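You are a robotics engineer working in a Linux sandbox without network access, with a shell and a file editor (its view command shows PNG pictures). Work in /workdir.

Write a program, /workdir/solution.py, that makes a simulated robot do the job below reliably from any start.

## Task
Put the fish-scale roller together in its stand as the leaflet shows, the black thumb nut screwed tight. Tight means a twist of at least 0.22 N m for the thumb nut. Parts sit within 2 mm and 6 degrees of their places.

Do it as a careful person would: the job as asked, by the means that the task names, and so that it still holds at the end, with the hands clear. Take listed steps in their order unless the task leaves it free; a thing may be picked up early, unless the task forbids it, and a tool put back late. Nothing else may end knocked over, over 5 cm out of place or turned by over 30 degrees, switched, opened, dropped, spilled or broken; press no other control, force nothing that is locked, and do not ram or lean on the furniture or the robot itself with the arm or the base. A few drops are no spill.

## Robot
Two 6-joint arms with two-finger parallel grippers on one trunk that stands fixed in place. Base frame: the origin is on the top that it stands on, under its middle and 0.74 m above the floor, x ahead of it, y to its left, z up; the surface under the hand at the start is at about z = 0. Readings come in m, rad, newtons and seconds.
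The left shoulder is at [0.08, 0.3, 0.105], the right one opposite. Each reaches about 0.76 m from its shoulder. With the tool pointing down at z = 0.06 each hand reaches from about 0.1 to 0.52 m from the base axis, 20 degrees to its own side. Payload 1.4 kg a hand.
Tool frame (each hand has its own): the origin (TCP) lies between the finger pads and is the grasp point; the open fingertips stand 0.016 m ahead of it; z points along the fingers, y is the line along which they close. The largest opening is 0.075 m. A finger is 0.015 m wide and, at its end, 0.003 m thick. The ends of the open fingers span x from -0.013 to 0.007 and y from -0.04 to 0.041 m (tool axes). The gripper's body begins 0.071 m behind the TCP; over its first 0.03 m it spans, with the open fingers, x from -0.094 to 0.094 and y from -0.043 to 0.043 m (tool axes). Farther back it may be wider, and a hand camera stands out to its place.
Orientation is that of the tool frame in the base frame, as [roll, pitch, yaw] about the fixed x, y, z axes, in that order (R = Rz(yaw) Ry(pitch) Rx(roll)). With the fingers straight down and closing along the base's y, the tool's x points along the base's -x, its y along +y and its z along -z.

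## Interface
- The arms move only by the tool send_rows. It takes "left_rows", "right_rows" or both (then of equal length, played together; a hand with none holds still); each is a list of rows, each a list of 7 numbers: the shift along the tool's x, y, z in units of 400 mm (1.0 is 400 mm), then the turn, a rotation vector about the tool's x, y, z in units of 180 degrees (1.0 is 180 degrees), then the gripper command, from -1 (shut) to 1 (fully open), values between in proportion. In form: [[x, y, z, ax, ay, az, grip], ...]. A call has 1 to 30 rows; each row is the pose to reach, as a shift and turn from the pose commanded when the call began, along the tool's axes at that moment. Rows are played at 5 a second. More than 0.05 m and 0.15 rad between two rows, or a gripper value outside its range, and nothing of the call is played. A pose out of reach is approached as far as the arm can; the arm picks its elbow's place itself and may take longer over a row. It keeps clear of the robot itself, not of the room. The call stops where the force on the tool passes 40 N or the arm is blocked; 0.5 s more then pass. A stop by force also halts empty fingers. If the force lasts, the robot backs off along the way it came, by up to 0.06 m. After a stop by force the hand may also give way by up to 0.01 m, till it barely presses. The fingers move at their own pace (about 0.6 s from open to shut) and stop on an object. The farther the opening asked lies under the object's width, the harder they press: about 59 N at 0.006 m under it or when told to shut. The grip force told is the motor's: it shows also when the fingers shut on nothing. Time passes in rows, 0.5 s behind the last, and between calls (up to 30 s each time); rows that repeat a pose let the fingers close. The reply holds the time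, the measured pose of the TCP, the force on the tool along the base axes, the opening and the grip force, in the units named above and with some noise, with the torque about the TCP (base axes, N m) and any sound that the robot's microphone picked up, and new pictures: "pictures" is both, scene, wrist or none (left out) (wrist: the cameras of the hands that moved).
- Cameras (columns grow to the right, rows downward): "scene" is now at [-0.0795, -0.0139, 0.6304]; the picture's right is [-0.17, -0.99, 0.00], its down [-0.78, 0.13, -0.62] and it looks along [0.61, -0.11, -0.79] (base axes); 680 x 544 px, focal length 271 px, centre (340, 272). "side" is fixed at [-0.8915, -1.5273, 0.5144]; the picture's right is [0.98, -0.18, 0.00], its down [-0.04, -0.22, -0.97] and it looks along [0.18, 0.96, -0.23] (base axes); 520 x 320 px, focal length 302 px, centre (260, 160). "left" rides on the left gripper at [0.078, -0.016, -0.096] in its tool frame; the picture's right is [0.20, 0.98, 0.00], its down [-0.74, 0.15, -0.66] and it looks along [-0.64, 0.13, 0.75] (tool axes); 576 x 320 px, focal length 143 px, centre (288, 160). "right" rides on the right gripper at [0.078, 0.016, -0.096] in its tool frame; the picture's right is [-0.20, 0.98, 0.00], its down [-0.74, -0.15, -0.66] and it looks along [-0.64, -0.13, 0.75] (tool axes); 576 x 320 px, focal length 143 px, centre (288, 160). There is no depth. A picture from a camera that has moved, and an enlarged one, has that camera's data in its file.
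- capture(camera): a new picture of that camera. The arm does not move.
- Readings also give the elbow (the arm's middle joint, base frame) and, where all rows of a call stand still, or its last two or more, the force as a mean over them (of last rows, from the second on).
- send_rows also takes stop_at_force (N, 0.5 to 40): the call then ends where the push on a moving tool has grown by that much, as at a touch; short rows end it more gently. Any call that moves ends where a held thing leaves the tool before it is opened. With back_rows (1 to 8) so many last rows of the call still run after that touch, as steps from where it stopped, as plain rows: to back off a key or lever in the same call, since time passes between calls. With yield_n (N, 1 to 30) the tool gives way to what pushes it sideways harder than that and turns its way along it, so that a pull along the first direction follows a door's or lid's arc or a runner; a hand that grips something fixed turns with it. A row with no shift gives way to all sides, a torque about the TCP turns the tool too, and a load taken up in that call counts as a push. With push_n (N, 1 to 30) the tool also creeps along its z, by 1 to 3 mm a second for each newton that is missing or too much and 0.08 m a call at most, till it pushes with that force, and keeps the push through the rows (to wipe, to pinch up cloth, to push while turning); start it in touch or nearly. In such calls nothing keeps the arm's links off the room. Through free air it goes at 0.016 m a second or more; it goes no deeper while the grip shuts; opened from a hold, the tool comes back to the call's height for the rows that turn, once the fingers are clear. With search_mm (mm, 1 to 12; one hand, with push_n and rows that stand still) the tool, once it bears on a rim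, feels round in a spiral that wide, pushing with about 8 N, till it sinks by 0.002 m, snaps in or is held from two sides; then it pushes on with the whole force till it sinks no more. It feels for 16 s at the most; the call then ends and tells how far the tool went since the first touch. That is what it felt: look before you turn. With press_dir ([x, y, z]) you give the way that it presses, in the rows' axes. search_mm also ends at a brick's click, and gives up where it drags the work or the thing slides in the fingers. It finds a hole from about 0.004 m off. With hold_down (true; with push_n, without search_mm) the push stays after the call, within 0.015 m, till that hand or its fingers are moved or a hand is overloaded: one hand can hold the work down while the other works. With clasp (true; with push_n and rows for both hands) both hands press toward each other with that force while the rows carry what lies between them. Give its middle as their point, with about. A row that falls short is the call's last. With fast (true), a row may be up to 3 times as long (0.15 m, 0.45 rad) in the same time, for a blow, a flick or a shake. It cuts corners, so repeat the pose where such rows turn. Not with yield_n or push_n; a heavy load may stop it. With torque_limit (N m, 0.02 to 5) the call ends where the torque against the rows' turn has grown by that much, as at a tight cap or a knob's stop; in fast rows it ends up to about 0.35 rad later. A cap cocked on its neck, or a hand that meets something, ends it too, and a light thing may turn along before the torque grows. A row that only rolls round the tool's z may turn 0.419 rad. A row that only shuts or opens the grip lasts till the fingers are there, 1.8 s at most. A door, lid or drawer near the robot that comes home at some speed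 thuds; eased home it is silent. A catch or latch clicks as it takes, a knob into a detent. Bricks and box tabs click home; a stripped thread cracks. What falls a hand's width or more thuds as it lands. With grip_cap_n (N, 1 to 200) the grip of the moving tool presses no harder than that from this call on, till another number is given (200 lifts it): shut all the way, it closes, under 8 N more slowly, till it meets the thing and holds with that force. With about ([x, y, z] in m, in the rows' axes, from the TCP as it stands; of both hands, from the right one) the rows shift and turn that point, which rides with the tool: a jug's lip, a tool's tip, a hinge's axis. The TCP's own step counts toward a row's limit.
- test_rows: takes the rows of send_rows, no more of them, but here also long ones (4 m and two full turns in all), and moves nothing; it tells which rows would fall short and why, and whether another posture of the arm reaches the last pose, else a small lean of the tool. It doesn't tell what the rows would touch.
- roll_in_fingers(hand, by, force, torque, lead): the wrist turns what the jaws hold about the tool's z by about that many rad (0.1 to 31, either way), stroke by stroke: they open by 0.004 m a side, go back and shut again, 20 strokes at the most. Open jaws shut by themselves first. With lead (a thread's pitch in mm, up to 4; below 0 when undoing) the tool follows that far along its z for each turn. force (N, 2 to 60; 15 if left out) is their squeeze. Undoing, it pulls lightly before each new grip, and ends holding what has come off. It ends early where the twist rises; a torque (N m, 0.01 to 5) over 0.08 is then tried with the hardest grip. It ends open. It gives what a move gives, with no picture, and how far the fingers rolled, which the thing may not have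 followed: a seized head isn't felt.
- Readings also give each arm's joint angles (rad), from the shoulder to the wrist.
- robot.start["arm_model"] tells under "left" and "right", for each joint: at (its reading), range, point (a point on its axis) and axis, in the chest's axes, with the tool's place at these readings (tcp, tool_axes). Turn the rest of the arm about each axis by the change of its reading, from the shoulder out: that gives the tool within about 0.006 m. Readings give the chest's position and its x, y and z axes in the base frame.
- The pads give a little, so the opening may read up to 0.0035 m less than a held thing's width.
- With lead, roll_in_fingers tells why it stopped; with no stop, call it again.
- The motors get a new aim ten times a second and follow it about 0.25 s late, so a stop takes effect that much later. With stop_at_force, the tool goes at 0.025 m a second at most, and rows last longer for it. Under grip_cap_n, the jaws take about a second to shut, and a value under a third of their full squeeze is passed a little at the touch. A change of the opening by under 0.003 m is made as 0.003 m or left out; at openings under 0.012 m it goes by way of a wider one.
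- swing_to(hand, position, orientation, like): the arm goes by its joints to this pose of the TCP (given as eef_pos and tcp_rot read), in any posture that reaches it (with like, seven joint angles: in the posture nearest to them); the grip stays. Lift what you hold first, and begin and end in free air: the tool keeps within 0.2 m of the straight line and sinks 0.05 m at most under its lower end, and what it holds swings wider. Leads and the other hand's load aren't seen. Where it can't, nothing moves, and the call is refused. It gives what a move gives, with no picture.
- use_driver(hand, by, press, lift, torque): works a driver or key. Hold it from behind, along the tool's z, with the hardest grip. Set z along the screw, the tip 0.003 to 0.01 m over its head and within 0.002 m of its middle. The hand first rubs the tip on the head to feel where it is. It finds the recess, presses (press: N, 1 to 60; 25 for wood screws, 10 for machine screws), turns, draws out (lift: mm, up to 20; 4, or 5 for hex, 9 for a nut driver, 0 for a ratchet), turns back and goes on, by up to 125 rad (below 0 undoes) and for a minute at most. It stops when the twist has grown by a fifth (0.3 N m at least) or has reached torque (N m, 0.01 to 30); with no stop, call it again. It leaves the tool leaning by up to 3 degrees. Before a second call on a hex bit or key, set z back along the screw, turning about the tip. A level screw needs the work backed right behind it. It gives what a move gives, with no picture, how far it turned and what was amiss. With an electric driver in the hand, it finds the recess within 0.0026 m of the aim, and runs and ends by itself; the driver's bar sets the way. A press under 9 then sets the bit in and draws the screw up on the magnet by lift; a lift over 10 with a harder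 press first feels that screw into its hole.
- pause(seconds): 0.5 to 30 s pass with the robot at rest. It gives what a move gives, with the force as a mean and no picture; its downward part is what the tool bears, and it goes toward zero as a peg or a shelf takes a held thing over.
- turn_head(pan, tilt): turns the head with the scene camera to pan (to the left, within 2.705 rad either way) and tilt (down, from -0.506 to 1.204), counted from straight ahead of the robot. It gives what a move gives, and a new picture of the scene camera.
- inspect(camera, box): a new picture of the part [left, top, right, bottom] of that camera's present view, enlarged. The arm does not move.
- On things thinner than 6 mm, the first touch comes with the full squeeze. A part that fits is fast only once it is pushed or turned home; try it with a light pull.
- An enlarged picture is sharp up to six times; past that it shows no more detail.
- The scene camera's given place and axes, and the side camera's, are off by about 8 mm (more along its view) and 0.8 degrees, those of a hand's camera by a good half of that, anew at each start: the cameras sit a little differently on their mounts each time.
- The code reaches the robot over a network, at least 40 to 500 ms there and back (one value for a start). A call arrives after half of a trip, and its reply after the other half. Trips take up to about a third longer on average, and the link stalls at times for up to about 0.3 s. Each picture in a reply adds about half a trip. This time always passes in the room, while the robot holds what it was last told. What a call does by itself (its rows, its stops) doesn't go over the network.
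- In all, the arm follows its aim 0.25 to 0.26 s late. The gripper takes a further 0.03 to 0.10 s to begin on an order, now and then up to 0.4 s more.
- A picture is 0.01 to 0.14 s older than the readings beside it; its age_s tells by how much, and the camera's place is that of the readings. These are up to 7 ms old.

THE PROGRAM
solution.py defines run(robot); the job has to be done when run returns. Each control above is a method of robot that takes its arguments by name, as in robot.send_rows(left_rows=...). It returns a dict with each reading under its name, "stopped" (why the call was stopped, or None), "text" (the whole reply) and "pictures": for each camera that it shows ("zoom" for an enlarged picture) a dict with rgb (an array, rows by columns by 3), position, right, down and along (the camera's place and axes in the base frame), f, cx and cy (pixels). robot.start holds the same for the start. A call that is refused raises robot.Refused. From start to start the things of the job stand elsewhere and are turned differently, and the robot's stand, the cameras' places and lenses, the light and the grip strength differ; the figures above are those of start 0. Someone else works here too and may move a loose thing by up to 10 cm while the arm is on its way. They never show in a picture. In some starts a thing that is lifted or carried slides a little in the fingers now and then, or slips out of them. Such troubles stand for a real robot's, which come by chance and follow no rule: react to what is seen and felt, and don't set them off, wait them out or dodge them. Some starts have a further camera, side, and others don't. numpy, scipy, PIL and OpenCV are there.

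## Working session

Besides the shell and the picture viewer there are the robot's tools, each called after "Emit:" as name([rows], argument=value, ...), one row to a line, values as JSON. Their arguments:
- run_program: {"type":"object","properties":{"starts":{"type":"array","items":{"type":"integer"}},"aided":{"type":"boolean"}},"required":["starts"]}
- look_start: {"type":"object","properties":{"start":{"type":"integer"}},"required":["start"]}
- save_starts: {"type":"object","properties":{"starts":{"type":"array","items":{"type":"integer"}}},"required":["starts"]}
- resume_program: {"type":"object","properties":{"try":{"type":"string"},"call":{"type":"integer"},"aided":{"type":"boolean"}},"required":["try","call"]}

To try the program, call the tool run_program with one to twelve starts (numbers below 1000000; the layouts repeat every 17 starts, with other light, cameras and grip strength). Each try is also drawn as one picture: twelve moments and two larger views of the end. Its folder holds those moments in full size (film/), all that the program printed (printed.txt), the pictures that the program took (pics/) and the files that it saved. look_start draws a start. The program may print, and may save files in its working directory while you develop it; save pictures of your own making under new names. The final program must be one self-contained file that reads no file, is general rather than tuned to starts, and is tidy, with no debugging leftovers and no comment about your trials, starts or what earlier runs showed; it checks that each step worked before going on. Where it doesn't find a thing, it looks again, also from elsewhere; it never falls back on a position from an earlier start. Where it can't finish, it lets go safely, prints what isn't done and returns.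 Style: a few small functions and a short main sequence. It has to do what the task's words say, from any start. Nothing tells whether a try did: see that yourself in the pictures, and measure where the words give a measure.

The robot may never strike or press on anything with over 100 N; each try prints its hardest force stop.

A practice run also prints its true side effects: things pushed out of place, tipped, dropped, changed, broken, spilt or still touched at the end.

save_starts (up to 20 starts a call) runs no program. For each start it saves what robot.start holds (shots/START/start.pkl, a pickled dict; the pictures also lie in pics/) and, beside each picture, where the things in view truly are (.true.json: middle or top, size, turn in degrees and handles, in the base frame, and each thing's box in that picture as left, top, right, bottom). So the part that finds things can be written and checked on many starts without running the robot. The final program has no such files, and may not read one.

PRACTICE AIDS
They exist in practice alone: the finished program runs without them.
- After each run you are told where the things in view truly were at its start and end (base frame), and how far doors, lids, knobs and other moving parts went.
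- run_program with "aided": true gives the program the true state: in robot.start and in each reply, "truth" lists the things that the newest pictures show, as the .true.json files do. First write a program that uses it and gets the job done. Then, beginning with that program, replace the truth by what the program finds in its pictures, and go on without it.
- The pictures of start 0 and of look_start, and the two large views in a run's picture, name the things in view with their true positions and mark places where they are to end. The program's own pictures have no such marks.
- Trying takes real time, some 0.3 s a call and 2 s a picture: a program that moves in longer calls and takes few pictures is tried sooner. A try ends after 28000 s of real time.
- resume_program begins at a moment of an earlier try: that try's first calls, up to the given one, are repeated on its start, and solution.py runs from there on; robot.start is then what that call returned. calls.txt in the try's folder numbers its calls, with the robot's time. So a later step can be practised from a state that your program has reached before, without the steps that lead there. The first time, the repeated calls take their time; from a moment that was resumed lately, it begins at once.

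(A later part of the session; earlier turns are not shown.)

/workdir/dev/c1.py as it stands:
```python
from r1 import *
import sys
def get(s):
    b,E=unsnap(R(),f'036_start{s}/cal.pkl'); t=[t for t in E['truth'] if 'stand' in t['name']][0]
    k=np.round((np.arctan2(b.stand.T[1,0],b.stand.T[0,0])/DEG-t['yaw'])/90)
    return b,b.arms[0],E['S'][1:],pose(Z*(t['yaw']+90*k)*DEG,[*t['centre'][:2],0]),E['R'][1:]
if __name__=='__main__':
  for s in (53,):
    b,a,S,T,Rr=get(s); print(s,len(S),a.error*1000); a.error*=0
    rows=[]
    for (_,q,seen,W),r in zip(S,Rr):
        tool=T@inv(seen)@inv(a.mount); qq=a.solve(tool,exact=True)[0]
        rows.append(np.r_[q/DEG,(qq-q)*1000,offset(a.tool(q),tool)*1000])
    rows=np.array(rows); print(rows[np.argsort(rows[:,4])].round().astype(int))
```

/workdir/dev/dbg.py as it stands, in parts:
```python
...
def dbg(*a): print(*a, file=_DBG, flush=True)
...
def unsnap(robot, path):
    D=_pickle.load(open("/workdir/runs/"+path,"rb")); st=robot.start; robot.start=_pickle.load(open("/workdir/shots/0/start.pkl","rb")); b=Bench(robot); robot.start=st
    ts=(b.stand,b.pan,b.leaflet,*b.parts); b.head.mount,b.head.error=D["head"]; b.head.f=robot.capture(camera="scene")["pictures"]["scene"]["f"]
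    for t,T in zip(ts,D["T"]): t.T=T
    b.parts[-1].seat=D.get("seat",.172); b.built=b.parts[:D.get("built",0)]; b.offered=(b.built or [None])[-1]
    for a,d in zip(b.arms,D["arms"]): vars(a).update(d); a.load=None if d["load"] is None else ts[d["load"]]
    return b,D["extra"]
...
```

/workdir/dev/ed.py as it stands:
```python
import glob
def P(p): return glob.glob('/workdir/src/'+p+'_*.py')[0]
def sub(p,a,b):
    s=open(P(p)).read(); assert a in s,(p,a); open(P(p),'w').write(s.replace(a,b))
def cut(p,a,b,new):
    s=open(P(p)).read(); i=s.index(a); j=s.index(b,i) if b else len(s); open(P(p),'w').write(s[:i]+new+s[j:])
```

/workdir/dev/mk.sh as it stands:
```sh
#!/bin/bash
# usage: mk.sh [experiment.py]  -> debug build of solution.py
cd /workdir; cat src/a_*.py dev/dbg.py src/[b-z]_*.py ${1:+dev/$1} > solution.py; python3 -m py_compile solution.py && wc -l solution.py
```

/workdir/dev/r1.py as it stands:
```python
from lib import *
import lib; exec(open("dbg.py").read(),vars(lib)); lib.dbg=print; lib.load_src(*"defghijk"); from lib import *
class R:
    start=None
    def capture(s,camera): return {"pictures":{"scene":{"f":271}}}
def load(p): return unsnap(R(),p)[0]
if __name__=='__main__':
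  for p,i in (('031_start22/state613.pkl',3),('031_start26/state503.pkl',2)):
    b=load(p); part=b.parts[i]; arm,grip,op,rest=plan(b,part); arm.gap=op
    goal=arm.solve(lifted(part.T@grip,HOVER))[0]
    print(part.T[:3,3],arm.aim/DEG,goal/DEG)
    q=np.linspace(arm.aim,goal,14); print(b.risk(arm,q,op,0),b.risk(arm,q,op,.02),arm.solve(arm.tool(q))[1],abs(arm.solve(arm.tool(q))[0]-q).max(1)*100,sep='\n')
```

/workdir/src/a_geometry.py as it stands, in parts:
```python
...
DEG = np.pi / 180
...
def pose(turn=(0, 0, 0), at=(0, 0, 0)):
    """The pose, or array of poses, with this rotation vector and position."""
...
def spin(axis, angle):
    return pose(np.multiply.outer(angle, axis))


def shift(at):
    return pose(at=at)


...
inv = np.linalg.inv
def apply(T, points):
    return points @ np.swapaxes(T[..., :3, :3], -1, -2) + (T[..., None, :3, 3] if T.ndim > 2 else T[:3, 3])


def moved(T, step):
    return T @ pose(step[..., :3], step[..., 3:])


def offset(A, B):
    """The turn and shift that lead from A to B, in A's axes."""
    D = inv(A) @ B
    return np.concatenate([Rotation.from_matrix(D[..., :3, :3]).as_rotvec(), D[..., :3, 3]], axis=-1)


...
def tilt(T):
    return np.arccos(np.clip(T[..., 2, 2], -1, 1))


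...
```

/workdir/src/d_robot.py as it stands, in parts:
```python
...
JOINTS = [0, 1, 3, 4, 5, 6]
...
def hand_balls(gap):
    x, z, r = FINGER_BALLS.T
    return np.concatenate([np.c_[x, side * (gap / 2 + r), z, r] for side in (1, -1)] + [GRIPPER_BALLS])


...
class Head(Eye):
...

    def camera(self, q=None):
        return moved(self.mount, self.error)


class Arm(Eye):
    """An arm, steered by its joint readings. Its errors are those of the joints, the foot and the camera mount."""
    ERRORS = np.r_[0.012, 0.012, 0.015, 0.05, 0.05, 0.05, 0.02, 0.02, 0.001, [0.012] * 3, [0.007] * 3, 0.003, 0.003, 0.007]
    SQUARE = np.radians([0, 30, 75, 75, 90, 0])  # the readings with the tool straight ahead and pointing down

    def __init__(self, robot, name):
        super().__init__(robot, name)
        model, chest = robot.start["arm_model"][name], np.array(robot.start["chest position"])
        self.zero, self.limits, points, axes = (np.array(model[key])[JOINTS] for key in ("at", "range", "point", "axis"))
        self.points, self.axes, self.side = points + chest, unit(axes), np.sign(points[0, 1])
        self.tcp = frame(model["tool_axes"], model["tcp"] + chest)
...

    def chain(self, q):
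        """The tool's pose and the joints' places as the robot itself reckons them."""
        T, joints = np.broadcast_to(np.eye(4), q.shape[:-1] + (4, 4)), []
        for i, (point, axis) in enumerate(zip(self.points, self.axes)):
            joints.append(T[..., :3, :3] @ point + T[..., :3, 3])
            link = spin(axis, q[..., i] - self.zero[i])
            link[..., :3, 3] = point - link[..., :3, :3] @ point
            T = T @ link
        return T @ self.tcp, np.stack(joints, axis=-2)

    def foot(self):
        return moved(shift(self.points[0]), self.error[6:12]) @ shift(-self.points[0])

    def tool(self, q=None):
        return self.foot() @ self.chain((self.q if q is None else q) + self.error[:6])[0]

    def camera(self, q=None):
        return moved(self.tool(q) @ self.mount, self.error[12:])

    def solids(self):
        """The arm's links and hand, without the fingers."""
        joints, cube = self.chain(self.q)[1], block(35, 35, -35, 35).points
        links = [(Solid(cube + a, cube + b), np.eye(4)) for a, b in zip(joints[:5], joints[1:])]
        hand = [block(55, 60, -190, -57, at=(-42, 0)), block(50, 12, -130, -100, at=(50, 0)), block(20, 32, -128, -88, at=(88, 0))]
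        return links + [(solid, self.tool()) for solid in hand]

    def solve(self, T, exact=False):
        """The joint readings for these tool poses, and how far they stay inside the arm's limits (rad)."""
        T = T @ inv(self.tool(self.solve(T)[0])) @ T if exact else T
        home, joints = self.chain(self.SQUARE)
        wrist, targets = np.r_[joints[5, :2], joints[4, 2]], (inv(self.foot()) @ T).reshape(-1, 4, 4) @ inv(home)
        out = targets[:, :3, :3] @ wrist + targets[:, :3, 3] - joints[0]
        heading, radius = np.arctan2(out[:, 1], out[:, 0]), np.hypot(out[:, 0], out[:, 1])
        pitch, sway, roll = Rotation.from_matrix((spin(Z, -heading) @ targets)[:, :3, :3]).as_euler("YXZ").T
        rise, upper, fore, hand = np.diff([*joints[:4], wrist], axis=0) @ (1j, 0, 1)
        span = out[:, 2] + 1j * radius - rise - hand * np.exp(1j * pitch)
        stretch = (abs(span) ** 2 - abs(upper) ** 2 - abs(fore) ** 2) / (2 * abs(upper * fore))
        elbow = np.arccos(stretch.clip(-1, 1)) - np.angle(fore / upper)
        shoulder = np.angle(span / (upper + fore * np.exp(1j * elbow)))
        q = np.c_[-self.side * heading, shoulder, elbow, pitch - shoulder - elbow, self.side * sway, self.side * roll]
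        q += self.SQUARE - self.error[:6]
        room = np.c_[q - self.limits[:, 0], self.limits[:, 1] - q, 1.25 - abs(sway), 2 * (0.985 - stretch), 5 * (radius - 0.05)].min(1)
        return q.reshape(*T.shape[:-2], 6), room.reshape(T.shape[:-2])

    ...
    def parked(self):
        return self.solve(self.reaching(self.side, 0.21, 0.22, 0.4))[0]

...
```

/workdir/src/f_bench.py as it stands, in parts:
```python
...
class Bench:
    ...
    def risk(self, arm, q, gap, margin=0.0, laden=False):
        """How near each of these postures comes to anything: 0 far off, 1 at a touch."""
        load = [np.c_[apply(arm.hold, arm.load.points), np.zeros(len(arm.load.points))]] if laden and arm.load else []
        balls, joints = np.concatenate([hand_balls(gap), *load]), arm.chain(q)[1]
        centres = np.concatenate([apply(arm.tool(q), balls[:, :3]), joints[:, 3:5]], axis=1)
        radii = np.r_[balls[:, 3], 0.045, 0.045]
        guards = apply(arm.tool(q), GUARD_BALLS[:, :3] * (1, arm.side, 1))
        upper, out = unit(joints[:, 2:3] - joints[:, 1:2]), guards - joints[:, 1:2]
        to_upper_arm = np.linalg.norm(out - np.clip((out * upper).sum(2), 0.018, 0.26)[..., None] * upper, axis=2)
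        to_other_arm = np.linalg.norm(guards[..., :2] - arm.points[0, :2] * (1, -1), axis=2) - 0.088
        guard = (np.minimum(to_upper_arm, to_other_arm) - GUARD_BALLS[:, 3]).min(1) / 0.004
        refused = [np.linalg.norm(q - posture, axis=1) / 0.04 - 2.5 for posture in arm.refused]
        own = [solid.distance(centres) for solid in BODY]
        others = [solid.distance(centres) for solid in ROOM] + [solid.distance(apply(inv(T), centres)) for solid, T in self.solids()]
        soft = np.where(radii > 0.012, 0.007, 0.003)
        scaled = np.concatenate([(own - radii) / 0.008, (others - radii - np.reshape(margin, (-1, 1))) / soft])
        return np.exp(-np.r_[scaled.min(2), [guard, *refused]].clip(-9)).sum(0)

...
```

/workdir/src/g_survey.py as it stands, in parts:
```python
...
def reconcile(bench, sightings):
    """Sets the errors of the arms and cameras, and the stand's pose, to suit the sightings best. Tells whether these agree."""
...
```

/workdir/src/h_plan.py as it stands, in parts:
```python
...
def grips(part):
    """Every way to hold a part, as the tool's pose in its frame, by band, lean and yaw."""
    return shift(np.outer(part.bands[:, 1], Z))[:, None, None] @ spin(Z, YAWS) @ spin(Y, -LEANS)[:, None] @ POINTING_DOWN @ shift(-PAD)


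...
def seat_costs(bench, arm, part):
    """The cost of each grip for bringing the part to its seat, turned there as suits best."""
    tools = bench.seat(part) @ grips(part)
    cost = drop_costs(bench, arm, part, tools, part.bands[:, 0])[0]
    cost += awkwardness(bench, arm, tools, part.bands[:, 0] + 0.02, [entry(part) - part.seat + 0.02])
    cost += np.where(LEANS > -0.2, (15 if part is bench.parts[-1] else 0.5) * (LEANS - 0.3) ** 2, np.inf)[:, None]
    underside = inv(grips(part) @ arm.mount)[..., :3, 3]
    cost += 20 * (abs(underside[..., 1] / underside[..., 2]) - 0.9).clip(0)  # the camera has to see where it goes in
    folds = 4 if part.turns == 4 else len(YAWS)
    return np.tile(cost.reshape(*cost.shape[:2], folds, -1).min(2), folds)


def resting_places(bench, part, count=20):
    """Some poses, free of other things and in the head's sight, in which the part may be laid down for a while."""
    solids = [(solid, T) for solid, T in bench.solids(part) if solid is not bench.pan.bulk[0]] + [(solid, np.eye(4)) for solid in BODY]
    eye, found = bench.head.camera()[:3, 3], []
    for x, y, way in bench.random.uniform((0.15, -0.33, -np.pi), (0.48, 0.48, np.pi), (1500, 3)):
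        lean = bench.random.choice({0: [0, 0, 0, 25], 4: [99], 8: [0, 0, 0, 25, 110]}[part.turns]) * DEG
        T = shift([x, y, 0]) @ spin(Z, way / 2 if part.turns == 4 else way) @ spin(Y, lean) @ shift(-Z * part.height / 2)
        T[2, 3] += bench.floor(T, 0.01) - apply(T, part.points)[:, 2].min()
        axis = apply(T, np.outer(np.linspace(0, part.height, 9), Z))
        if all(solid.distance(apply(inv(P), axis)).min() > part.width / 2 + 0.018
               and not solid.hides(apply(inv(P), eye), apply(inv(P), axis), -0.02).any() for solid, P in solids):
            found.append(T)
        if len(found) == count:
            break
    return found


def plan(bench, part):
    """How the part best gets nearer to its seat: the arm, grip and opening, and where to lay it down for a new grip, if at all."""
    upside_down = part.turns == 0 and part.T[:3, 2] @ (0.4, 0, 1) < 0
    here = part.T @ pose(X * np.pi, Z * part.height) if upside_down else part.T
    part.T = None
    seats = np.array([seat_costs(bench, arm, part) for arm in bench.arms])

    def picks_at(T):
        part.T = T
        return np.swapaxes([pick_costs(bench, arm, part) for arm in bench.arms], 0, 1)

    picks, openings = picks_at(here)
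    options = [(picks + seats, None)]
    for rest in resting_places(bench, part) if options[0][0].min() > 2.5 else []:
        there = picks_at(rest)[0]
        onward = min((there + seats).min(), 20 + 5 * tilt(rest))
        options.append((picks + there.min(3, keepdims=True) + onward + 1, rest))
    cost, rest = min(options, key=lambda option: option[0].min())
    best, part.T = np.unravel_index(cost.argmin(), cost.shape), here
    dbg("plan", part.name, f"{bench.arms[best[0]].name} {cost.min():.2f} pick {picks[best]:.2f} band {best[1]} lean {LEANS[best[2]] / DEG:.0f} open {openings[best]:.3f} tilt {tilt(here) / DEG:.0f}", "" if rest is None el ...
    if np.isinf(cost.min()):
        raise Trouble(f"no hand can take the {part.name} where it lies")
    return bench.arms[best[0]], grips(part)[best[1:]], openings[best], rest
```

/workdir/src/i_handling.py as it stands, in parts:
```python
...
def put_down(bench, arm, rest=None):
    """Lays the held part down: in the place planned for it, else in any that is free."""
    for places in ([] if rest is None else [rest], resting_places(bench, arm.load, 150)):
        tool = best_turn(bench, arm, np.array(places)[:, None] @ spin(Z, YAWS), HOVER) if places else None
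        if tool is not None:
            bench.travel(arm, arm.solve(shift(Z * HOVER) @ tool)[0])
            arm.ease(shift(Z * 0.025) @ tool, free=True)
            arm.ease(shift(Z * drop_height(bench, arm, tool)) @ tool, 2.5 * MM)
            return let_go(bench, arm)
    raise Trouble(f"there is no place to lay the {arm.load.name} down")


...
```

```bash
cd /workdir/dev; cat > c2.py <<'EOF'
from c1 import *
for s in (53,65,39):
    b,a,S,T,Rr=get(s); a.error*=0
    Q=np.array([x[1] for x in S]); seen=np.array([x[2] for x in S]); W=np.array([x[3] for x in S])
    def cam(p,model):
        q=Q+p[:6]
        t=a.chain(q)[0]
        if 'k' in model:
            t0=a.chain(Q+p[:6]*[1,1,1,0,0,0])[0]; t[:,:3,3]+=p[18]*(t0-t)[:,:3,3]
        f=moved(shift(a.points[0]),p[6:12])@shift(-a.points[0])
        return moved(f@t@a.mount,p[12:18])
    E=a.ERRORS
    for name,sig in (('base',np.r_[E,1]),('foot',np.r_[E[:6],[.1]*6,E[12:],1]),('cam',np.r_[E[:12],[.1]*6,1]),('k',np.r_[E,1]),('all',np.r_[[.1]*18,1])):
        def res(x): return np.r_[x,np.einsum('nij,nj->ni',W,offset(cam(x*sig,name)@seen,T)).ravel()]
        x=least_squares(res,np.zeros(len(sig))).x; x=least_squares(res,x,loss='soft_l1',f_scale=2).x
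        r=res(x)[len(sig):]
        print(s,name,len(S),'rms',r.std().round(2),'med',np.median(abs(r)).round(2),'max',abs(r).max().round(1),(x*sig*1000).round().astype(int))
EOF
python3 c2.py
```

```text
53 base 37 rms 3.3 med 0.94 max 20.7 [  -1  -35   45 -175  -11   68    6   10    0  -30    5    7   -4    0    0   -2   -3    3    0]
53 foot 37 rms 3.3 med 0.95 max 20.6 [   0  -35   45 -175  -11   68    6   10    1  -30    5    7   -4    0    0   -2   -3    3    0]
53 cam 37 rms 3.3 med 0.93 max 20.7 [   0  -35   45 -174  -11   14    6   10    0  -30    5    7   -4   35  -41   -8   -3    3    0]
53 k 37 rms 3.29 med 0.93 max 20.6 [  -1  -32   45 -177  -11   68    6   10    0  -30    5    8   -4    0    0   -2   -3    3   20]
53 all 37 rms 3.27 med 0.96 max 20.2 [   0  -36   50 -178  -11   34    6   11    0  -30    5    8   -4   22  -25   -6   -3    3    0]
65 base 37 rms 1.21 med 0.66 max 5.4 [  3   6  13 -97  18 122   4 -17   0 -20   3   2   0   5   2   0  -5  -3   0]
65 foot 37 rms 1.21 med 0.66 max 5.4 [  0   6  14 -97  18 122   4 -17  -3 -20   3   2   0   5   2   0  -5  -3   0]
65 cam 37 rms 1.21 med 0.66 max 5.4 [  3   6  13 -96  18  24   4 -17   0 -20   3   2   0  69 -71 -12  -5  -3   0]
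65 k 37 rms 1.2 med 0.63 max 5.3 [   3   10   12 -100   19  122    4  -17    0  -20    3    3    0    5    2    0   -5   -3   64]
65 all 37 rms 1.21 med 0.67 max 5.4 [  2   6  15 -98  18  63   4 -17  -2 -20   3   2   0  44 -42  -7  -5  -3   0]
39 base 37 rms 0.98 med 0.55 max 3.8 [ -7   1  -3  77   8  10   4  -8   0  17  -2  -8  -3   5   1   3   1 -13   0]
39 foot 37 rms 0.98 med 0.54 max 3.8 [  0   1  -3  77   8  10   4  -8   7  17  -2  -8  -3   5   1   3   1 -13   0]
39 cam 37 rms 0.98 med 0.55 max 3.8 [ -7   1  -2  77   8   2   4  -8   0  17  -2  -8  -3  10  -5   2   1 -13   0]
39 k 37 rms 0.97 med 0.54 max 3.9 [ -7   5  -3  74   8  10   5  -8   0  17  -2  -7  -3   5   1   3   1 -13 -77]
39 all 37 rms 0.98 med 0.55 max 3.8 [ -4   2  -3  77   8   6   4  -8   4  17  -2  -8  -3   7  -2   3   1 -13   0]
```

```bash
cd /workdir/dev; cat > c3.py <<'EOF'
from c1 import *
for s in (53,65):
    b,a,S,T,Rr=get(s)
    Q=np.array([x[1] for x in S]); seen=np.array([x[2] for x in S]); W=np.array([x[3] for x in S]); E=a.ERRORS
    def res(x):
        a.error=x*E; return np.r_[x,np.einsum('nij,nj->ni',W,offset(a.camera(Q)@seen,T)).ravel()]
    x=least_squares(res,np.zeros(18)).x; x=least_squares(res,x,loss='cauchy',f_scale=1.5).x; r=res(x)[18:].reshape(-1,6)
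    print(s,(a.error*1000).round())
    mount=inv(a.tool(Q[0]))@a.camera(Q[0]); tool=T@inv(seen)@inv(mount)
    dq=a.solve(tool,exact=True)[0]-Q
    later=np.array([np.array(x[1])[JOINTS] for x in Rr])-Q
    rows=np.c_[np.arange(len(Q)),Q/DEG,dq*1000,np.linalg.norm(r,axis=1),abs(later).max(1)*1000,(tool-a.tool(Q))[:,:3,3]*1000,(Q[:,1:4].sum(1)-np.pi)/DEG]
    rows=rows[np.argsort(rows[:,2])].round().astype(int); print(rows if s==53 else rows[:10])
EOF
python3 c3.py
```

```text
53 [   3.  -32.   29. -163.  -12.   72.    6.   10.   -0.  -32.    7.    4.   -3.    0.    1.   -2.   -3.    3.]
[[  32   50  -53  130   63  100   25 -104   47    2  -55  -70  -57   26    2   16   -2   -1  -40]
 [   9   44  -49  129   64  100  -31  -72   34   -3  -38  -56  -41   18    3   11   -1    0  -36]
 [  15   33  -45  134   58   97   38   -6  -13    2   -1   -9   -6    5    0   -1    0    2  -34]
 [  14   57  -45  128   68  102    0  -82   50   -7  -40  -45  -58   22    7   14   -3   -2  -29]
 [  36   17  -42  136   51   87   30  -10   12   -3   -8   -8   -8    4    2    3    1    0  -35]
 [   6   12  -42  139   48   64   34    0   21   -4  -21    4    5    9    6    6   -1    0  -35]
 [  31   73  -39  125   71  117  -11  -94   38    1  -52  -43  -78   24    0   15   -3   -3  -24]
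 [  11   -3  -39  127   65   74    0   -2   -6    1    4   -1   -5    2    1   -1    0    0  -27]
 [  22   23  -38  123   64   82    1    1  -10    1    2   -1    2    3    4   -1    0    1  -31]
 [   8   61  -36  127   63  108   42  -44   37   -5  -29  -13  -34   15    0   11   -2   -3  -27]
 [  24   16  -32  120   70   85  -27   -4   -2   -2    4   -5   -6    2    1   -1    0    1  -22]
 [   1  -27  -30  130   74   45   -7   19   30   -5  -40    2   33   13    0    8    0   -1   -6]
 [  27   41  -30  124   76  110   45   -1    6   -2   -2    3    1    2    2    1    0    0  -10]
 [  35   23  -28  127   65  100  -10   -1   -3   -1    3   -8   -7    4    5   -1    0    1  -17]
 [  21   11  -28  125   64   82   28   -3    1    0   -1   -2   -2    1    2    0    0    0  -20]
 [  30   56  -28  122   70   91  -43  -26   27  -12   -5  -12  -15    8    2    6   -1   -1  -16]
 [  26   12  -28  123   66   62  -37   -3    1    0    1   -1   -3    1    5    0    1    0  -19]
 [   5   61  -27  127   75  131    8  -50   33   -8  -46   -5  -55   19    2   11   -1   -1   -5]
 [  19   30  -26  120   79   77  -45   -2    1   -2    3   -3    1    2    2    0    0    0   -7]
 [  28   34  -23  122   77  114   19    3   -5    1    2   -2   -4    3    2   -1    0    0   -3]
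 [   0   32  -22  125   54   95   14   -6    3   -3    4   -1    3    4    6    1    1    0  -23]
 [  20    7  -22  128   71   57   14    5    5   -2   -8    5    2    4    2    2    0   -1   -4]
 [  12   47  -21  121   67   84  -13    5   -4    2    0    3    5    2    4   -1    0    0  -13]
 [   2   70  -18  118   78  104  -33  -23   25   -9   -4    2  -17   10    0    6    0   -2   -2]
 [  16   42  -17  123   75  116   -9   -3  -12    9   -8   -2   -4    1    2    0    1   -1    1]
 [  13    7  -16  121   74   94   -6   -3    3   -3   -3   -5   -7    3    4    1    0    0   -1]
 [  18   -6  -16  120   78   64  -12   -2    0    1    0    0   -9    3   18    0    1   -1    3]
 [  25   36  -16  117   65   87   37    7    1    2    0   11    4    2    2    0    0   -1  -14]
 [  17   57  -16  116   79  109   21    0   10   -4    0    8   -1    4    1    2    0   -1    0]
 [  29   26  -14  113   70   80    0    2    0    1   -4    2   -3    3    5    1    0    0  -10]
 [  23   47  -13  117   75   84   11    7    1    0    0    8    8    2    0    0    0   -1    0]
 [  34   26  -12  114   74  105    3   -1    0    0    1   -2   -1    1    2    0    0    0   -4]
 [   3   39  -10  106   78  107   58   12   -1    4    1    9    6    3    3   -2   -1   -1   -6]
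 [   7   21  -10  113   74   63  -21   -4    0    2   -3    0    1    3    2    1    1   -1   -3]
 [   4   -4  -10  116   72   73   30    0    6   -3    3    1   -3    2    2    0    0   -1   -2]
 [  33   20   -9  122   76   64   22   -1    6   -2   -6    1   -6    4    2    2    0   -1    9]
 [  10   36    3  103   75   88  -49    9   -5   11  -12    9    6    4    2   -1   -1   -1    1]]
65 [  4.   6.   8. -91.  18. 123.   5. -18.  -0. -20.   3.   1.  -0.   5.   3.   0.  -5.  -3.]
[[ 29  34 -56 146  40  86  46 -13 -12   1   1 -10  -2   6   2   0   1   2 -49]
 [  3  20 -52 146  39  56  29  -5 -12   3  -4  -1   6   6   2   0   1   2 -47]
 [ 23  55 -47 128  61 110  39 -51  -1   5 -25 -43 -32   9   5   5   0   1 -39]
 [ 26  68 -42 126  63 105 -17 -41   8   1 -17 -31 -27   8   2   5  -1  -1 -34]
 [ 12  53 -39 136  43  94 -27   0  -3   0   2  -2  -2   1   2  -1   0   0 -40]
 [ 10  37 -39 128  55  85  36  -2  -5   4  -2  -3  -1   1   4   0   0   0 -36]
 [ 16  10 -37 126  61  69 -23   2   2  -3   2   1   2   1   2   0   0   1 -29]
 [ 25  14 -36 138  40  63  -2   3   1   0   0   0   2   2   1  -1  -1   0 -38]
 [ 13  32 -35 127  70  61 -62  -4   0  -3   1  -5  -1   3   2   0   0   1 -17]
 [  8  -1 -32 130  66  65  12   2  -2   3  -2   1   2   1   2   0   0  -1 -16]]
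```

```bash
cd /workdir/dev; cat > c4.py <<'EOF'
from c1 import *
def jac(a,q):
    T0=a.chain(q)[0]; T=a.chain(q[:,None]+1e-5*np.eye(6))[0]; o=offset(T0[:,None],T)/1e-5
    return np.swapaxes(o,1,2),T0
def delta(a,q,sh,cap):
    J,T0=jac(a,q); v=np.c_[np.zeros((len(q),3)),sh@T0[:,:3,:3]]
    d=np.linalg.solve(J,v[...,None])[...,0]
    return d*np.minimum(1,cap/(abs(d).max(1,keepdims=True)+1e-9))
for s in (53,65,39):
    b,a,S,T,Rr=get(s); a.error*=0
    Q=np.array([x[1] for x in S]); seen=np.array([x[2] for x in S]); W=np.array([x[3] for x in S])
    def cam(p,model):
        cap=.12+p[18]; e=p[:6]; sh=p[9:12]; f=moved(shift(a.points[0]),np.r_[p[6:9],0,0,0])@shift(-a.points[0])
        if model=='read': t=a.chain(Q+e+delta(a,Q,sh,cap))[0]
        if model=='q+e': t=a.chain(Q+e+delta(a,Q+e,sh,cap))[0]
        if model in('true','mid'):
            q=Q+e
            for _ in range(4): q=Q+e+delta(a,q if model=='true' else (q+Q+e)/2,sh,cap)
            t=a.chain(q)[0]
        if model=='scale':
            d=delta(a,Q+e,sh,9); t=shift(sh*np.minimum(1,cap/(abs(d).max(1,keepdims=True)+1e-9)))@a.chain(Q+e)[0]
        return moved(f@t@a.mount,p[12:18])
    sig=np.r_[a.ERRORS,.03]; sig[9:12]=.03
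    for name in ('read','q+e','mid','true','scale'):
        def res(x): return np.r_[x,np.einsum('nij,nj->ni',W,offset(cam(x*sig,name)@seen,T)).ravel()]
        x=least_squares(res,np.zeros(len(sig)),max_nfev=20).x; x=least_squares(res,x,loss='soft_l1',f_scale=2,max_nfev=10).x
        r=res(x)[len(sig):]
        print(s,name,'rms',r.std().round(2),'med',np.median(abs(r)).round(2),'max',abs(r).max().round(1),(x*sig*1000).round().astype(int))
EOF
python3 c4.py
```

```text
Traceback (most recent call last):
  File "/workdir/dev/c4.py", line 26, in <module>
    x=least_squares(res,np.zeros(len(sig)),max_nfev=20).x; x=least_squares(res,x,loss='soft_l1',f_scale=2,max_nfev=10).x
      ~~~~~~~~~~~~~^^^^^^^^^^^^^^^^^^^^^^^^^^^^^^^^^^^^
  File "/workdir/dev/c4.py", line 25, in res
    def res(x): return np.r_[x,np.einsum('nij,nj->ni',W,offset(cam(x*sig,name)@seen,T)).ravel()]
                                                               ~~~^^^^^^^^^^^^
  File "/workdir/dev/c4.py", line 14, in cam
    if model=='read': t=a.chain(Q+e+delta(a,Q,sh,cap))[0]
                                    ~~~~~^^^^^^^^^^^^
  File "/workdir/dev/c4.py", line 6, in delta
    J,T0=jac(a,q); v=np.c_[np.zeros((len(q),3)),sh@T0[:,:3,:3]]
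         ~~~^^^^^
  File "/workdir/dev/c4.py", line 3, in jac
    T0=a.chain(q)[0]; T=a.chain(q[:,None]+1e-5*np.eye(6))[0]; o=offset(T0[:,None],T)/1e-5
                                                                ~~~~~~^^^^^^^^^^^^^^
  File "/workdir/src/a_geometry.py", line 71, in offset
    return np.concatenate([Rotation.from_matrix(D[..., :3, :3]).as_rotvec(), D[..., :3, 3]], axis=-1)
                           ~~~~~~~~~~~~~~~~~~~~^^^^^^^^^^^^^^^^
  File "scipy/spatial/transform/_rotation.pyx", line 1128, in scipy.spatial.transform._rotation.Rotation.from_matrix
ValueError: Expected `matrix` to have shape (3, 3) or (N, 3, 3), got (37, 6, 3, 3)
```

```bash
cd /workdir/dev; sed -i 's|o=offset(T0\[:,None\],T)/1e-5|o=offset(np.repeat(T0,6,0),T.reshape(-1,4,4)).reshape(-1,6,6)/1e-5|' c4.py; python3 c4.py
```

```text
53 read rms 1.38 med 0.73 max 5.0 [  -4  -20   32 -159   -7   64    1   -7    0  -31    3    4   -3   -1   -1   -1   -2    2   -1]
53 q+e rms 1.78 med 0.96 max 6.2 [  -1  -31   40 -177  -16   67   10   12    0  -33    5    6   -4    2   -1   -2   -1    0    8]
53 mid rms 1.52 med 0.77 max 5.6 [   0  -30   29 -162  -13   69    7    7    0  -32    6    2   -4    0    0   -2   -2    1    6]
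53 true rms 1.59 med 0.92 max 6.8 [   2  -33   17 -141  -12   70    3    4    0  -29    6   -2   -5    0    0   -2   -3    3    4]
53 scale rms 1.48 med 0.78 max 5.2 [  -1  -31   28 -161  -11   68    6   10    0  -32    5    2   -4   -1    0   -1   -2    2    5]
65 read rms 0.97 med 0.57 max 4.1 [  1   9   7 -89  19 120   4 -23   0 -20   2   1   1   5   2   0  -4  -3 -11]
65 q+e rms 1.11 med 0.59 max 4.9 [  3   5  13 -98  16 122   7 -17   0 -20   3   2   1   6   2   0  -4  -4 -10]
65 mid rms 1.04 med 0.63 max 4.0 [  3   6  10 -94  18 122   5 -17   0 -20   3   2   0   5   2   0  -5  -3  -6]
65 true rms 1.1 med 0.65 max 4.3 [  5   7   4 -86  20 122   2 -18   0 -19   4   0  -1   5   2   0  -5  -3  -7]
65 scale rms 1.05 med 0.63 max 3.9 [  3   6  10 -94  18 122   5 -17   0 -20   3   2   0   5   2   0  -5  -3 -13]
39 read rms 0.94 med 0.54 max 3.1 [ -8   7  -3  77  11   9   2 -15   0  17  -3  -8  -2   4   0   3   1 -13  39]
39 q+e rms 1.06 med 0.63 max 5.7 [ -8   1   1  72   7   9   7  -7   0  16  -3  -6  -2   5   1   3   1 -13  -3]
39 mid rms 0.97 med 0.55 max 3.8 [ -8   2  -2  77   8  10   4  -8   0  17  -2  -8  -3   5   1   3   1 -13  26]
39 true rms 1.05 med 0.55 max 4.5 [ -7   2  -5  80  10   9   2  -9   0  17  -2  -8  -4   5   0   3   0 -13  18]
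39 scale rms 0.97 med 0.54 max 3.8 [ -8   2  -3  77   8  10   4  -8   0  17  -2  -8  -3   5   1   3   1 -13  38]
```

```bash
cd /workdir/dev; cat > e_.py <<'EOF'
from ed import *
sub('d','Its errors are those of the joints, the foot and the camera mount.','Its errors are those of the joints, of its foot and of the camera mount.')
sub('d','0.001, [0.012] * 3,','0.001, [0.015] * 3,')
cut('d','    def chain(self, q):','    def camera(self, q=None):\n        return moved(self.tool','''    def chain(self, q):
        """The tool's pose, and the joints' places and axes, at these joint angles."""
        T, joints, axes = np.broadcast_to(np.eye(4), q.shape[:-1] + (4, 4)), [], []
        for i, (point, axis) in enumerate(zip(self.points, self.axes)):
            joints.append(T[..., :3, :3] @ point + T[..., :3, 3])
            axes.append(T[..., :3, :3] @ axis)
            link = spin(axis, q[..., i] - self.zero[i])
            link[..., :3, 3] = point - link[..., :3, :3] @ point
            T = T @ link
        return T @ self.tcp, np.stack(joints, axis=-2), np.stack(axes, axis=-2)

    def angles(self, q):
        """The true angles for these readings: each joint has its own error, and a bounded share in a shift of the tool."""
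        T, joints, axes = self.chain(q)
        rates = np.concatenate([np.cross(axes, T[..., None, :3, 3] - joints), axes], axis=-1)
        share = self.error[9:12] @ inv(rates + 1e-6 * np.eye(6))[..., :3, :]
        return q + self.error[:6] + share / (abs(share).max(-1, keepdims=True) / 0.12).clip(1)

    def foot(self):
        return pose(self.error[6:9], self.points[0]) @ shift(-self.points[0])

    def tool(self, q=None):
        return self.foot() @ self.chain(self.angles(self.q if q is None else q))[0]

''')
sub('d','joints, cube = self.chain(self.q)[1],','joints, cube = self.chain(self.angles(self.q))[1],')
sub('d','home, joints = self.chain','home, joints, _ = self.chain')
sub('d','''        q = np.c_[-self.side * heading, shoulder, elbow, pitch - shoulder - elbow, self.side * sway, self.side * roll]
        q += self.SQUARE - self.error[:6]
''','''        angles = self.SQUARE + np.c_[-self.side * heading, shoulder, elbow, pitch - shoulder - elbow, self.side * sway, self.side * roll]
        q = angles - self.error[:6]
        for _ in range(3):
            q += angles - self.angles(q)
''')
sub('f','''        balls, joints = np.concatenate([hand_balls(gap), *load]), arm.chain(q)[1]
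''','''        balls, (reckoned, joints, _) = np.concatenate([hand_balls(gap), *load]), arm.chain(q)
''')
sub('f','guards = apply(arm.tool(q), GUARD','guards = apply(reckoned, GUARD')
EOF
cp -r ../src ../src_035; python3 e_.py; grep -n "chain(" ../src/*.py | grep -v "\[[01]\]"; cat > c5.py <<'EOF'
from c1 import *
import time
for s in (53,65):
    b,a,S,T,Rr=get(s); E=unsnap(R(),f'036_start{s}/cal.pkl')[1]['S']
    SS=[(b.head,*E[0][1:])]+[(a,*x[1:]) for x in S]
    for n in (2,3,5,9):
        t=time.time(); reconcile(b,SS[:n]); e=np.array([offset(b.stand.T,a.camera(q)@seen) for _,q,seen,w in S[8:]])*U
        print(n,round(time.time()-t,1),(a.error*1000).round().astype(int),np.sqrt((e**2).mean(0)).round(1),offset(T,b.stand.T)[3:5]*1000)
    Q=np.array([x[1] for x in S]); print(abs(a.solve(a.tool(Q))[0]-Q).max(0)*1000,abs(a.solve(a.tool(Q),True)[0]-Q).max(0)*1000)
    t=time.time(); a.solve(np.tile(a.tool(Q),(200,1,1))); print(time.time()-t)
    print(a.parked()/DEG); a.error*=0; print(a.parked()/DEG)
EOF
python3 c5.py
```

```text
../src/d_robot.py:86:    def chain(self, q):
../src/d_robot.py:99:        T, joints, axes = self.chain(q)
../src/d_robot.py:123:        home, joints, _ = self.chain(self.SQUARE)
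../src/f_bench.py:52:        balls, (reckoned, joints, _) = np.concatenate([hand_balls(gap), *load]), arm.chain(q)
   misfit 2 2.5 11
2 0.2 [  -1   -6   -5 -123   -4   65  -10  -13    0  -18   -2   -8   -2    0   -1    0    0   -2] [0.4 0.5 0.5 4.9 2.9 2.1] [ 8.3  -4.54]
   misfit 3 2.7 18
3 0.2 [  -3   -7   -2 -135   -4   66   -5  -11    0  -32    5   -2    3    1   -1    1   -1    4] [0.3 0.4 0.5 1.6 1.3 2.2] [1.72 2.32]
   misfit 5 3.1 40
5 0.5 [  -1   -6   16 -154   -6   70    3   -8    0  -31    3    4   -1   -2   -3    0   -4    2] [0.3 0.4 0.4 1.1 1.3 0.9] [ 0.58 -2.38]
   misfit 9 3.2 52
9 1.0 [  -5   -6   20 -159   -7   61   -3   -8    0  -31    3    5    0    0    0   -2   -4    2] [0.3 0.4 0.4 1.3 1.4 0.9] [ 1.3  -1.91]
[1.43 0.88 0.81 1.06 0.7  1.2 ] [0.27 0.07 0.09 0.07 0.15 0.23]
0.05720353126525879
[-49.37 -17.06  97.28  85.57  92.83   3.7 ]
[-57.31 -20.39  99.32  78.15  89.99  -0.01]
   misfit 2 2.3 11
2 0.2 [ -2  -3  -3 -62  38 115  -5  -9   0 -19  -6  -8  -1   1  -1   0   0  -3] [0.3 0.3 0.4 2.4 2.4 2.5] [ 0.93 -4.31]
   misfit 3 2.3 12
3 0.3 [ -4  -3  -3 -69  26 115   4 -14   0 -17  -5  -8  -1   3   0   0   0  -5] [0.2 0.2 0.3 1.9 2.  1.3] [ 0.99 -5.4 ]
   misfit 5 2.3 24
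5 0.6 [ -6  -1 -13 -67  21 113  12 -14   0 -17  -9  -4  -1   2   0   0  -4  -3] [0.2 0.3 0.2 1.3 1.7 0.6] [  0.77 -11.7 ]
   misfit 9 2.3 40
9 1.1 [ -5   6   2 -85  21 117  10 -20   0 -18  -7  -1   1   3   1   0  -4  -4] [0.2 0.3 0.2 1.2 1.2 0.6] [ 0.18 -9.37]
[0.96 0.2  0.13 0.14 0.97 0.46] [0. 0. 0. 0. 0. 0.]
0.058896541595458984
[-52.94 -16.12  96.68  82.07  90.68  -3.12]
[-57.29 -20.38  99.3   78.16  90.     0.  ]
```

```bash
cd /workdir; grep -v "^search\|^  *ease\|^  measure [a-z ]* scene\|^sight\|misfit" runs/035_start75/dbg.txt | awk '/^calibrated/{p=1} /^plan lower/{exit} p' | cut -c1-125 | grep -v "measure handle right 0.[89]"
```

```text
calibrated 0 17 [221.16 310.73   0.  ] 
[ 8.69  1.6  -1.32  1.05 -1.4   6.5 ] 
[ -6.08  -4.11   7.34  57.44 -23.93 -15.59  -1.28  -4.66   0.04  12.41   0.47  -2.53   3.63  -6.16  -4.84  -0.04   4.11  -7.5
[  2.06  -0.13   8.32 -83.24  -5.32 -18.87  -3.3  -18.51   0.01 -25.05   1.54  -4.15  -6.96  -0.72   0.28  -1.74  -2.09   7.4
look round 128.2 0 [221. 311.   0.] [608. 190.   0.] [327. -93.  -1.] [ 471. -169.   29.]
look round 128.2 0 [221. 311.   0.] [605. 190.   7.] [327. -93.  -1.] [ 471. -169.   29.] [ 349. -137.   16.] [282. -32.  19.
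plan handle right 8.91 pick 0.18 band 0 lean 130 open 0.056 tilt 98 [ 389. -248.   31.]
  measure handle right 0.73 1.00 [ 0.1  0.3  0.2 -0.5 -0.3  0.9] #13 t410
  gripped 0.0309 [-0.2  0.4  0.5] 36.0
  measure handle right 0.76 1.00 [-0.7 -0.  -0.4  0.  -0.1 -0.2] #14 t424
look round 230.9 0 [221. 311.   0.] [605. 190.   7.] [327. -93.  -1.] None [ 349. -137.   16.] [282. -32.  19.] [ 266. -141. 
plan handle right 12.03 pick 0.38 band 1 lean 90 open 0.034 tilt 85 [347. 347.  31.]
  gripped 0.009 [-1.3  0.3 -0.3] 39.0
look round 373.6 0 [221. 311.   0.] [605. 189.   7.] [327. -93.  -1.] [322. 338.  26.] [ 349. -137.   16.] [282. -32.  19.] [
plan handle right 8.51 pick 0.77 band 1 lean 80 open 0.022 tilt 94 
  gripped 0.0094 [ 2.1  2.8 -0.2] 38.0
  measure stand right 0.93 0.68 [-0.3 -0.6 -0.5 -1.1  5.5  5.7] #44 t818 #45 t818
  line up [ 1.12  1.87 -0.63 -0.62 -8.32 -8.87] [ 5.4 10.8  0.9]
  measure stand right 1.00 0.61 [ 0.5 -0.1  0.9  0.  -1.6 -0.1] #47 t825 #48 t825
  line up [-0.63  1.28 -0.91 -3.07  2.1  -4.84] [ 0.8  1.5 -1.8]
  measure stand right 0.00 0.00 [-0. -0.  0. -0.  0.  0.] #50 t833 #51 t833
TROUBLE the roller is not where it was
look round 499.4 0 [221. 311.   0.] [605. 190.   7.] [327. -93.  -1.] None [ 349. -137.   16.] [282. -32.  19.] [ 266. -141. 
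  measure stand right 0.91 0.57 [ 0.4 -0.2  0.5 -0.6  3.6  4.4] #63 t887 #64 t887
  line up [ 1.19  1.17 -1.89 -4.3  -2.81 -3.14] [-4.3 -6.6 -1.8]
  measure stand right 1.00 0.46 [-0.  -0.   0.   0.2  0.   0.6] #66 t894 #67 t894
  line up [ 0.13  0.45 -0.24 -2.23 -0.52 -1.81] [ 0.4 -0.3 -0.7]
  measure stand right 0.00 0.00 [-0. -0. -0.  0.  0.  0.] #69 t902 #70 t902
TROUBLE the roller is not where it was
look round 587.6 0 [221. 311.   0.] [605. 190.   7.] [327. -93.  -1.] [ 407. -240.   20.] [ 349. -137.   16.] [282. -32.  19.
plan handle right 3.34 pick 0.35 band 0 lean 80 open 0.044 tilt 84 
plan handle right 3.81 pick 0.82 band 0 lean 80 open 0.056 tilt 89 
  gripped 0.0309 [-2.8  0.3 -0.1] 36.5
look round 701.1 0 [221. 311.   0.] [605. 190.   7.] [327. -93.  -1.] [ 226. -241.   17.] [ 349. -137.   16.] [282. -32.  19.
plan handle right 2.28 pick 0.54 band 0 lean 80 open 0.056 tilt 85 
  gripped 0.0309 [0.2 0.9 0. ] 35.1
  measure stand right 0.94 0.70 [ 0.2 -0.3  0.2  1.6  4.6  5.7] #104 t1138 #105 t1138
  line up [ 1.38 -1.13 -3.02 -5.51  6.24 -0.15] [-2.1 -3.4 -1.5]
  measure stand right 1.00 0.64 [ 0.1  0.1  0.  -0.6 -1.4 -1.3] #107 t1145 #108 t1145
  line up [ 1.99  0.06  2.09  0.25  4.66 -6.88] [-6.3 -7.5 -3.2]
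  measure stand right 0.97 0.70 [-0.  -0.1  0.   0.1  0.9  1.1] #110 t1152 #111 t1152
  line up [ 1.16 -0.29 -0.37 -0.33  2.75 -6.52] [ 0.9  0.4 -0.7]
  measure stand right 1.00 0.73 [-0.  -0.1  0.1  0.3 -0.4  0. ] #113 t1159 #114 t1159
  line up [ 0.58 -0.15 -0.96  0.39  1.2  -3.07] [ 0.7  1.1 -1. ]
  measure stand right 0.98 0.73 [ 0.   0.1  0.  -0.3  0.7 -0.1] #116 t1165 #117 t1165
  line up [ 0.32 -0.06 -0.39 -0.58  0.91 -1.38] [-1.  -1.4 -2.2]
  lower 0.024 [-1.9  0.6  0.1 -1.9 -4.9  9.1] [-3.1 -3.9 -0.6]
   wriggle [ 0.1 -0.2 -0.4  0.1 -0.1 -4. ] [ 1.1 -0.2 -1.7] [ 0.03 -0.08  0.07]
  lower 0.011 [-0.4 -0.  -0.   0.1 -1.5  0.8] [2.9 3.1 0.4]
  lower 0.0015 [-0.4  0.1  0.  -0.4 -1.7  0.9] [-2.5 -3.6 -2.4]
  measure handle right 1.00 0.96 [-0.3  0.  -0.  -0.4 -2.1  0. ] #119 t1197
look round 867.0 1 [221. 311.   0.] [605. 190.   7.] [327. -93.  -1.] [ 349. -137.   16.] [282. -32.  19.] [ 266. -141.    9.
```

View /workdir/runs/035_start75/film.png

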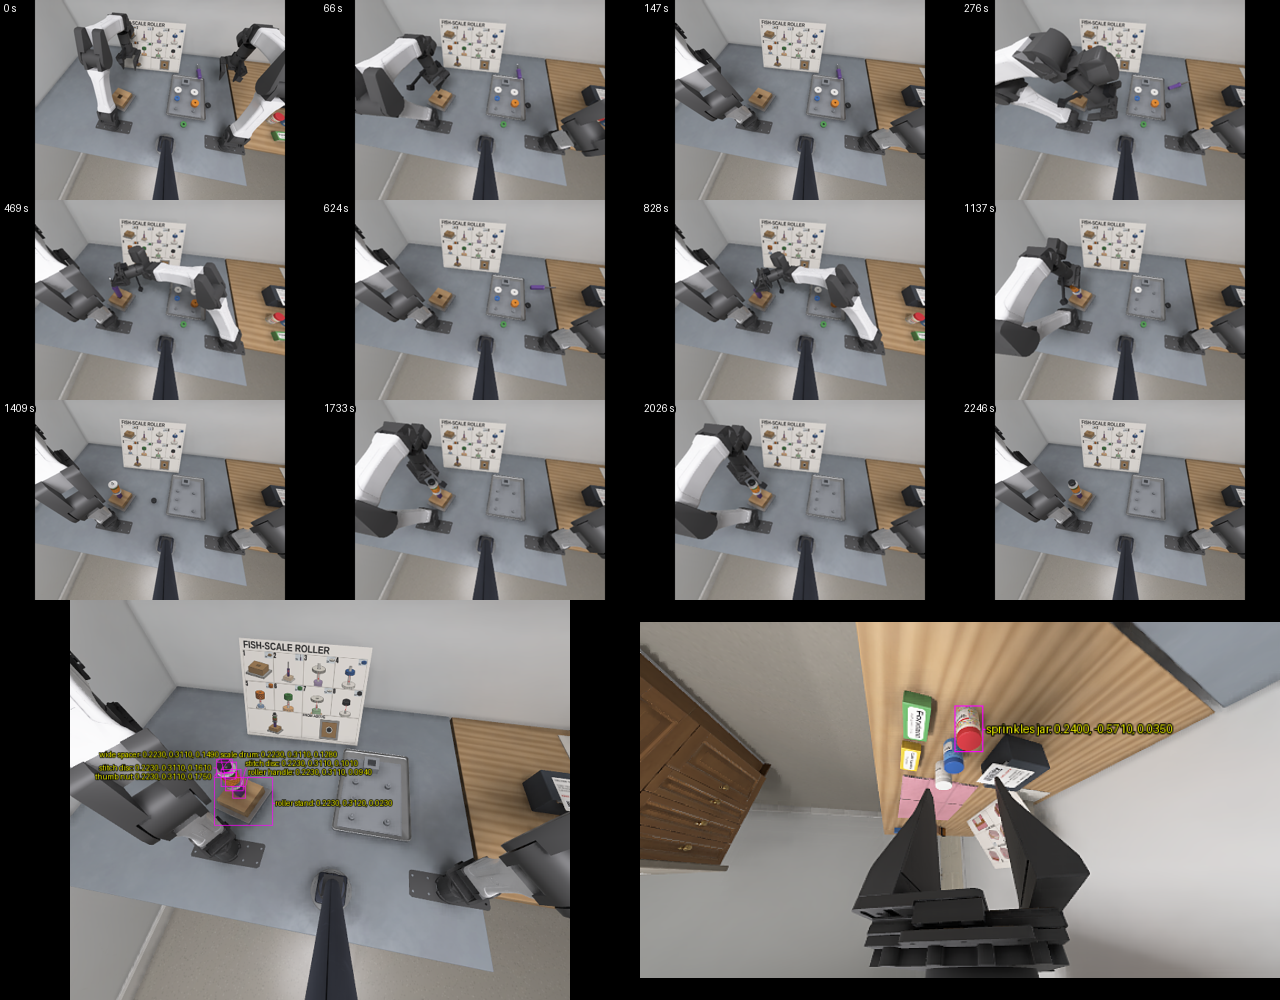

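```bash
cd /workdir/dev; cat > e_.py <<'EOF'
from ed import *
sub('h','''    underside = inv(grips(part) @ arm.mount)[..., :3, 3]
    cost += 20 * (abs(underside[..., 1] / underside[..., 2]) - 0.9).clip(0)  # the camera has to see where it goes in
''','''    underside = inv(grips(part) @ arm.mount)[..., :3, 3]
    cost += np.interp(abs(underside[..., 1] / underside[..., 2]), (0.9, 1.1), (0, 4), right=np.inf)  # the camera has to see it go in
''')
sub('h','def resting_places(bench, part, count=20):','def resting_places(bench, part, count=150):')
sub('i','resting_places(bench, arm.load, 150)','resting_places(bench, arm.load)')
cut('h','    options = [(picks + seats, None)]','    best, part.T = np.unravel','''    cost, rest = picks + seats, None
    for tried, place in enumerate(resting_places(bench, part) if cost.min() > 2.5 else []):
        there = picks_at(place)[0]
        by_way = picks + there.min(3, keepdims=True) + min((there + seats).min(), 20 + 5 * tilt(place)) + 1
        if by_way.min() < cost.min():
            cost, rest = by_way, place
            dbg("  rest", tried, round(cost.min(), 1))  #DBG
        if tried > 15 and cost.min() < 3 + tried / 50:
            break
''')
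EOF
python3 e_.py; cat > r5.py <<'EOF'
from r1 import *
import time
for p in ('035_start75/state128.pkl','035_start84/state1*','035_start71/state1*'):
  b=load(sorted([g for g in glob.glob('../runs/'+p) if len(g.split('state')[1])==7])[0][8:]); t=time.time(); print(p); r=plan(b,b.parts[0])[3]; print(time.time()-t,r[:3,2])
EOF
python3 r5.py
```

```text
035_start75/state128.pkl
  rest 0 32.7
  rest 1 29.9
  rest 2 3.6
  rest 24 3.1
plan handle right 3.12 pick 0.13 band 0 lean 120 open 0.056 tilt 98 [126. 128.  31.]
14.895889043807983 [ 0.98  0.11 -0.16]
035_start84/state1*
  rest 0 26.9
  rest 1 4.8
  rest 7 4.8
  rest 9 4.8
  rest 59 4.7
plan handle right 4.73 pick 1.49 band 4 lean 130 open 0.053 tilt 98 [386.  48.  31.]
48.81551909446716 [ 0.07  0.99 -0.16]
035_start71/state1*
  rest 0 5.9
  rest 5 5.2
  rest 10 5.1
  rest 38 4.9
plan handle right 4.94 pick 1.66 band 4 lean 130 open 0.053 tilt 98 [ 447. -226.   31.]
52.90584087371826 [ 0.2  -0.97 -0.16]
```

```bash
cd /workdir/dev; ./mk.sh
```

```text
1510 solution.py
```

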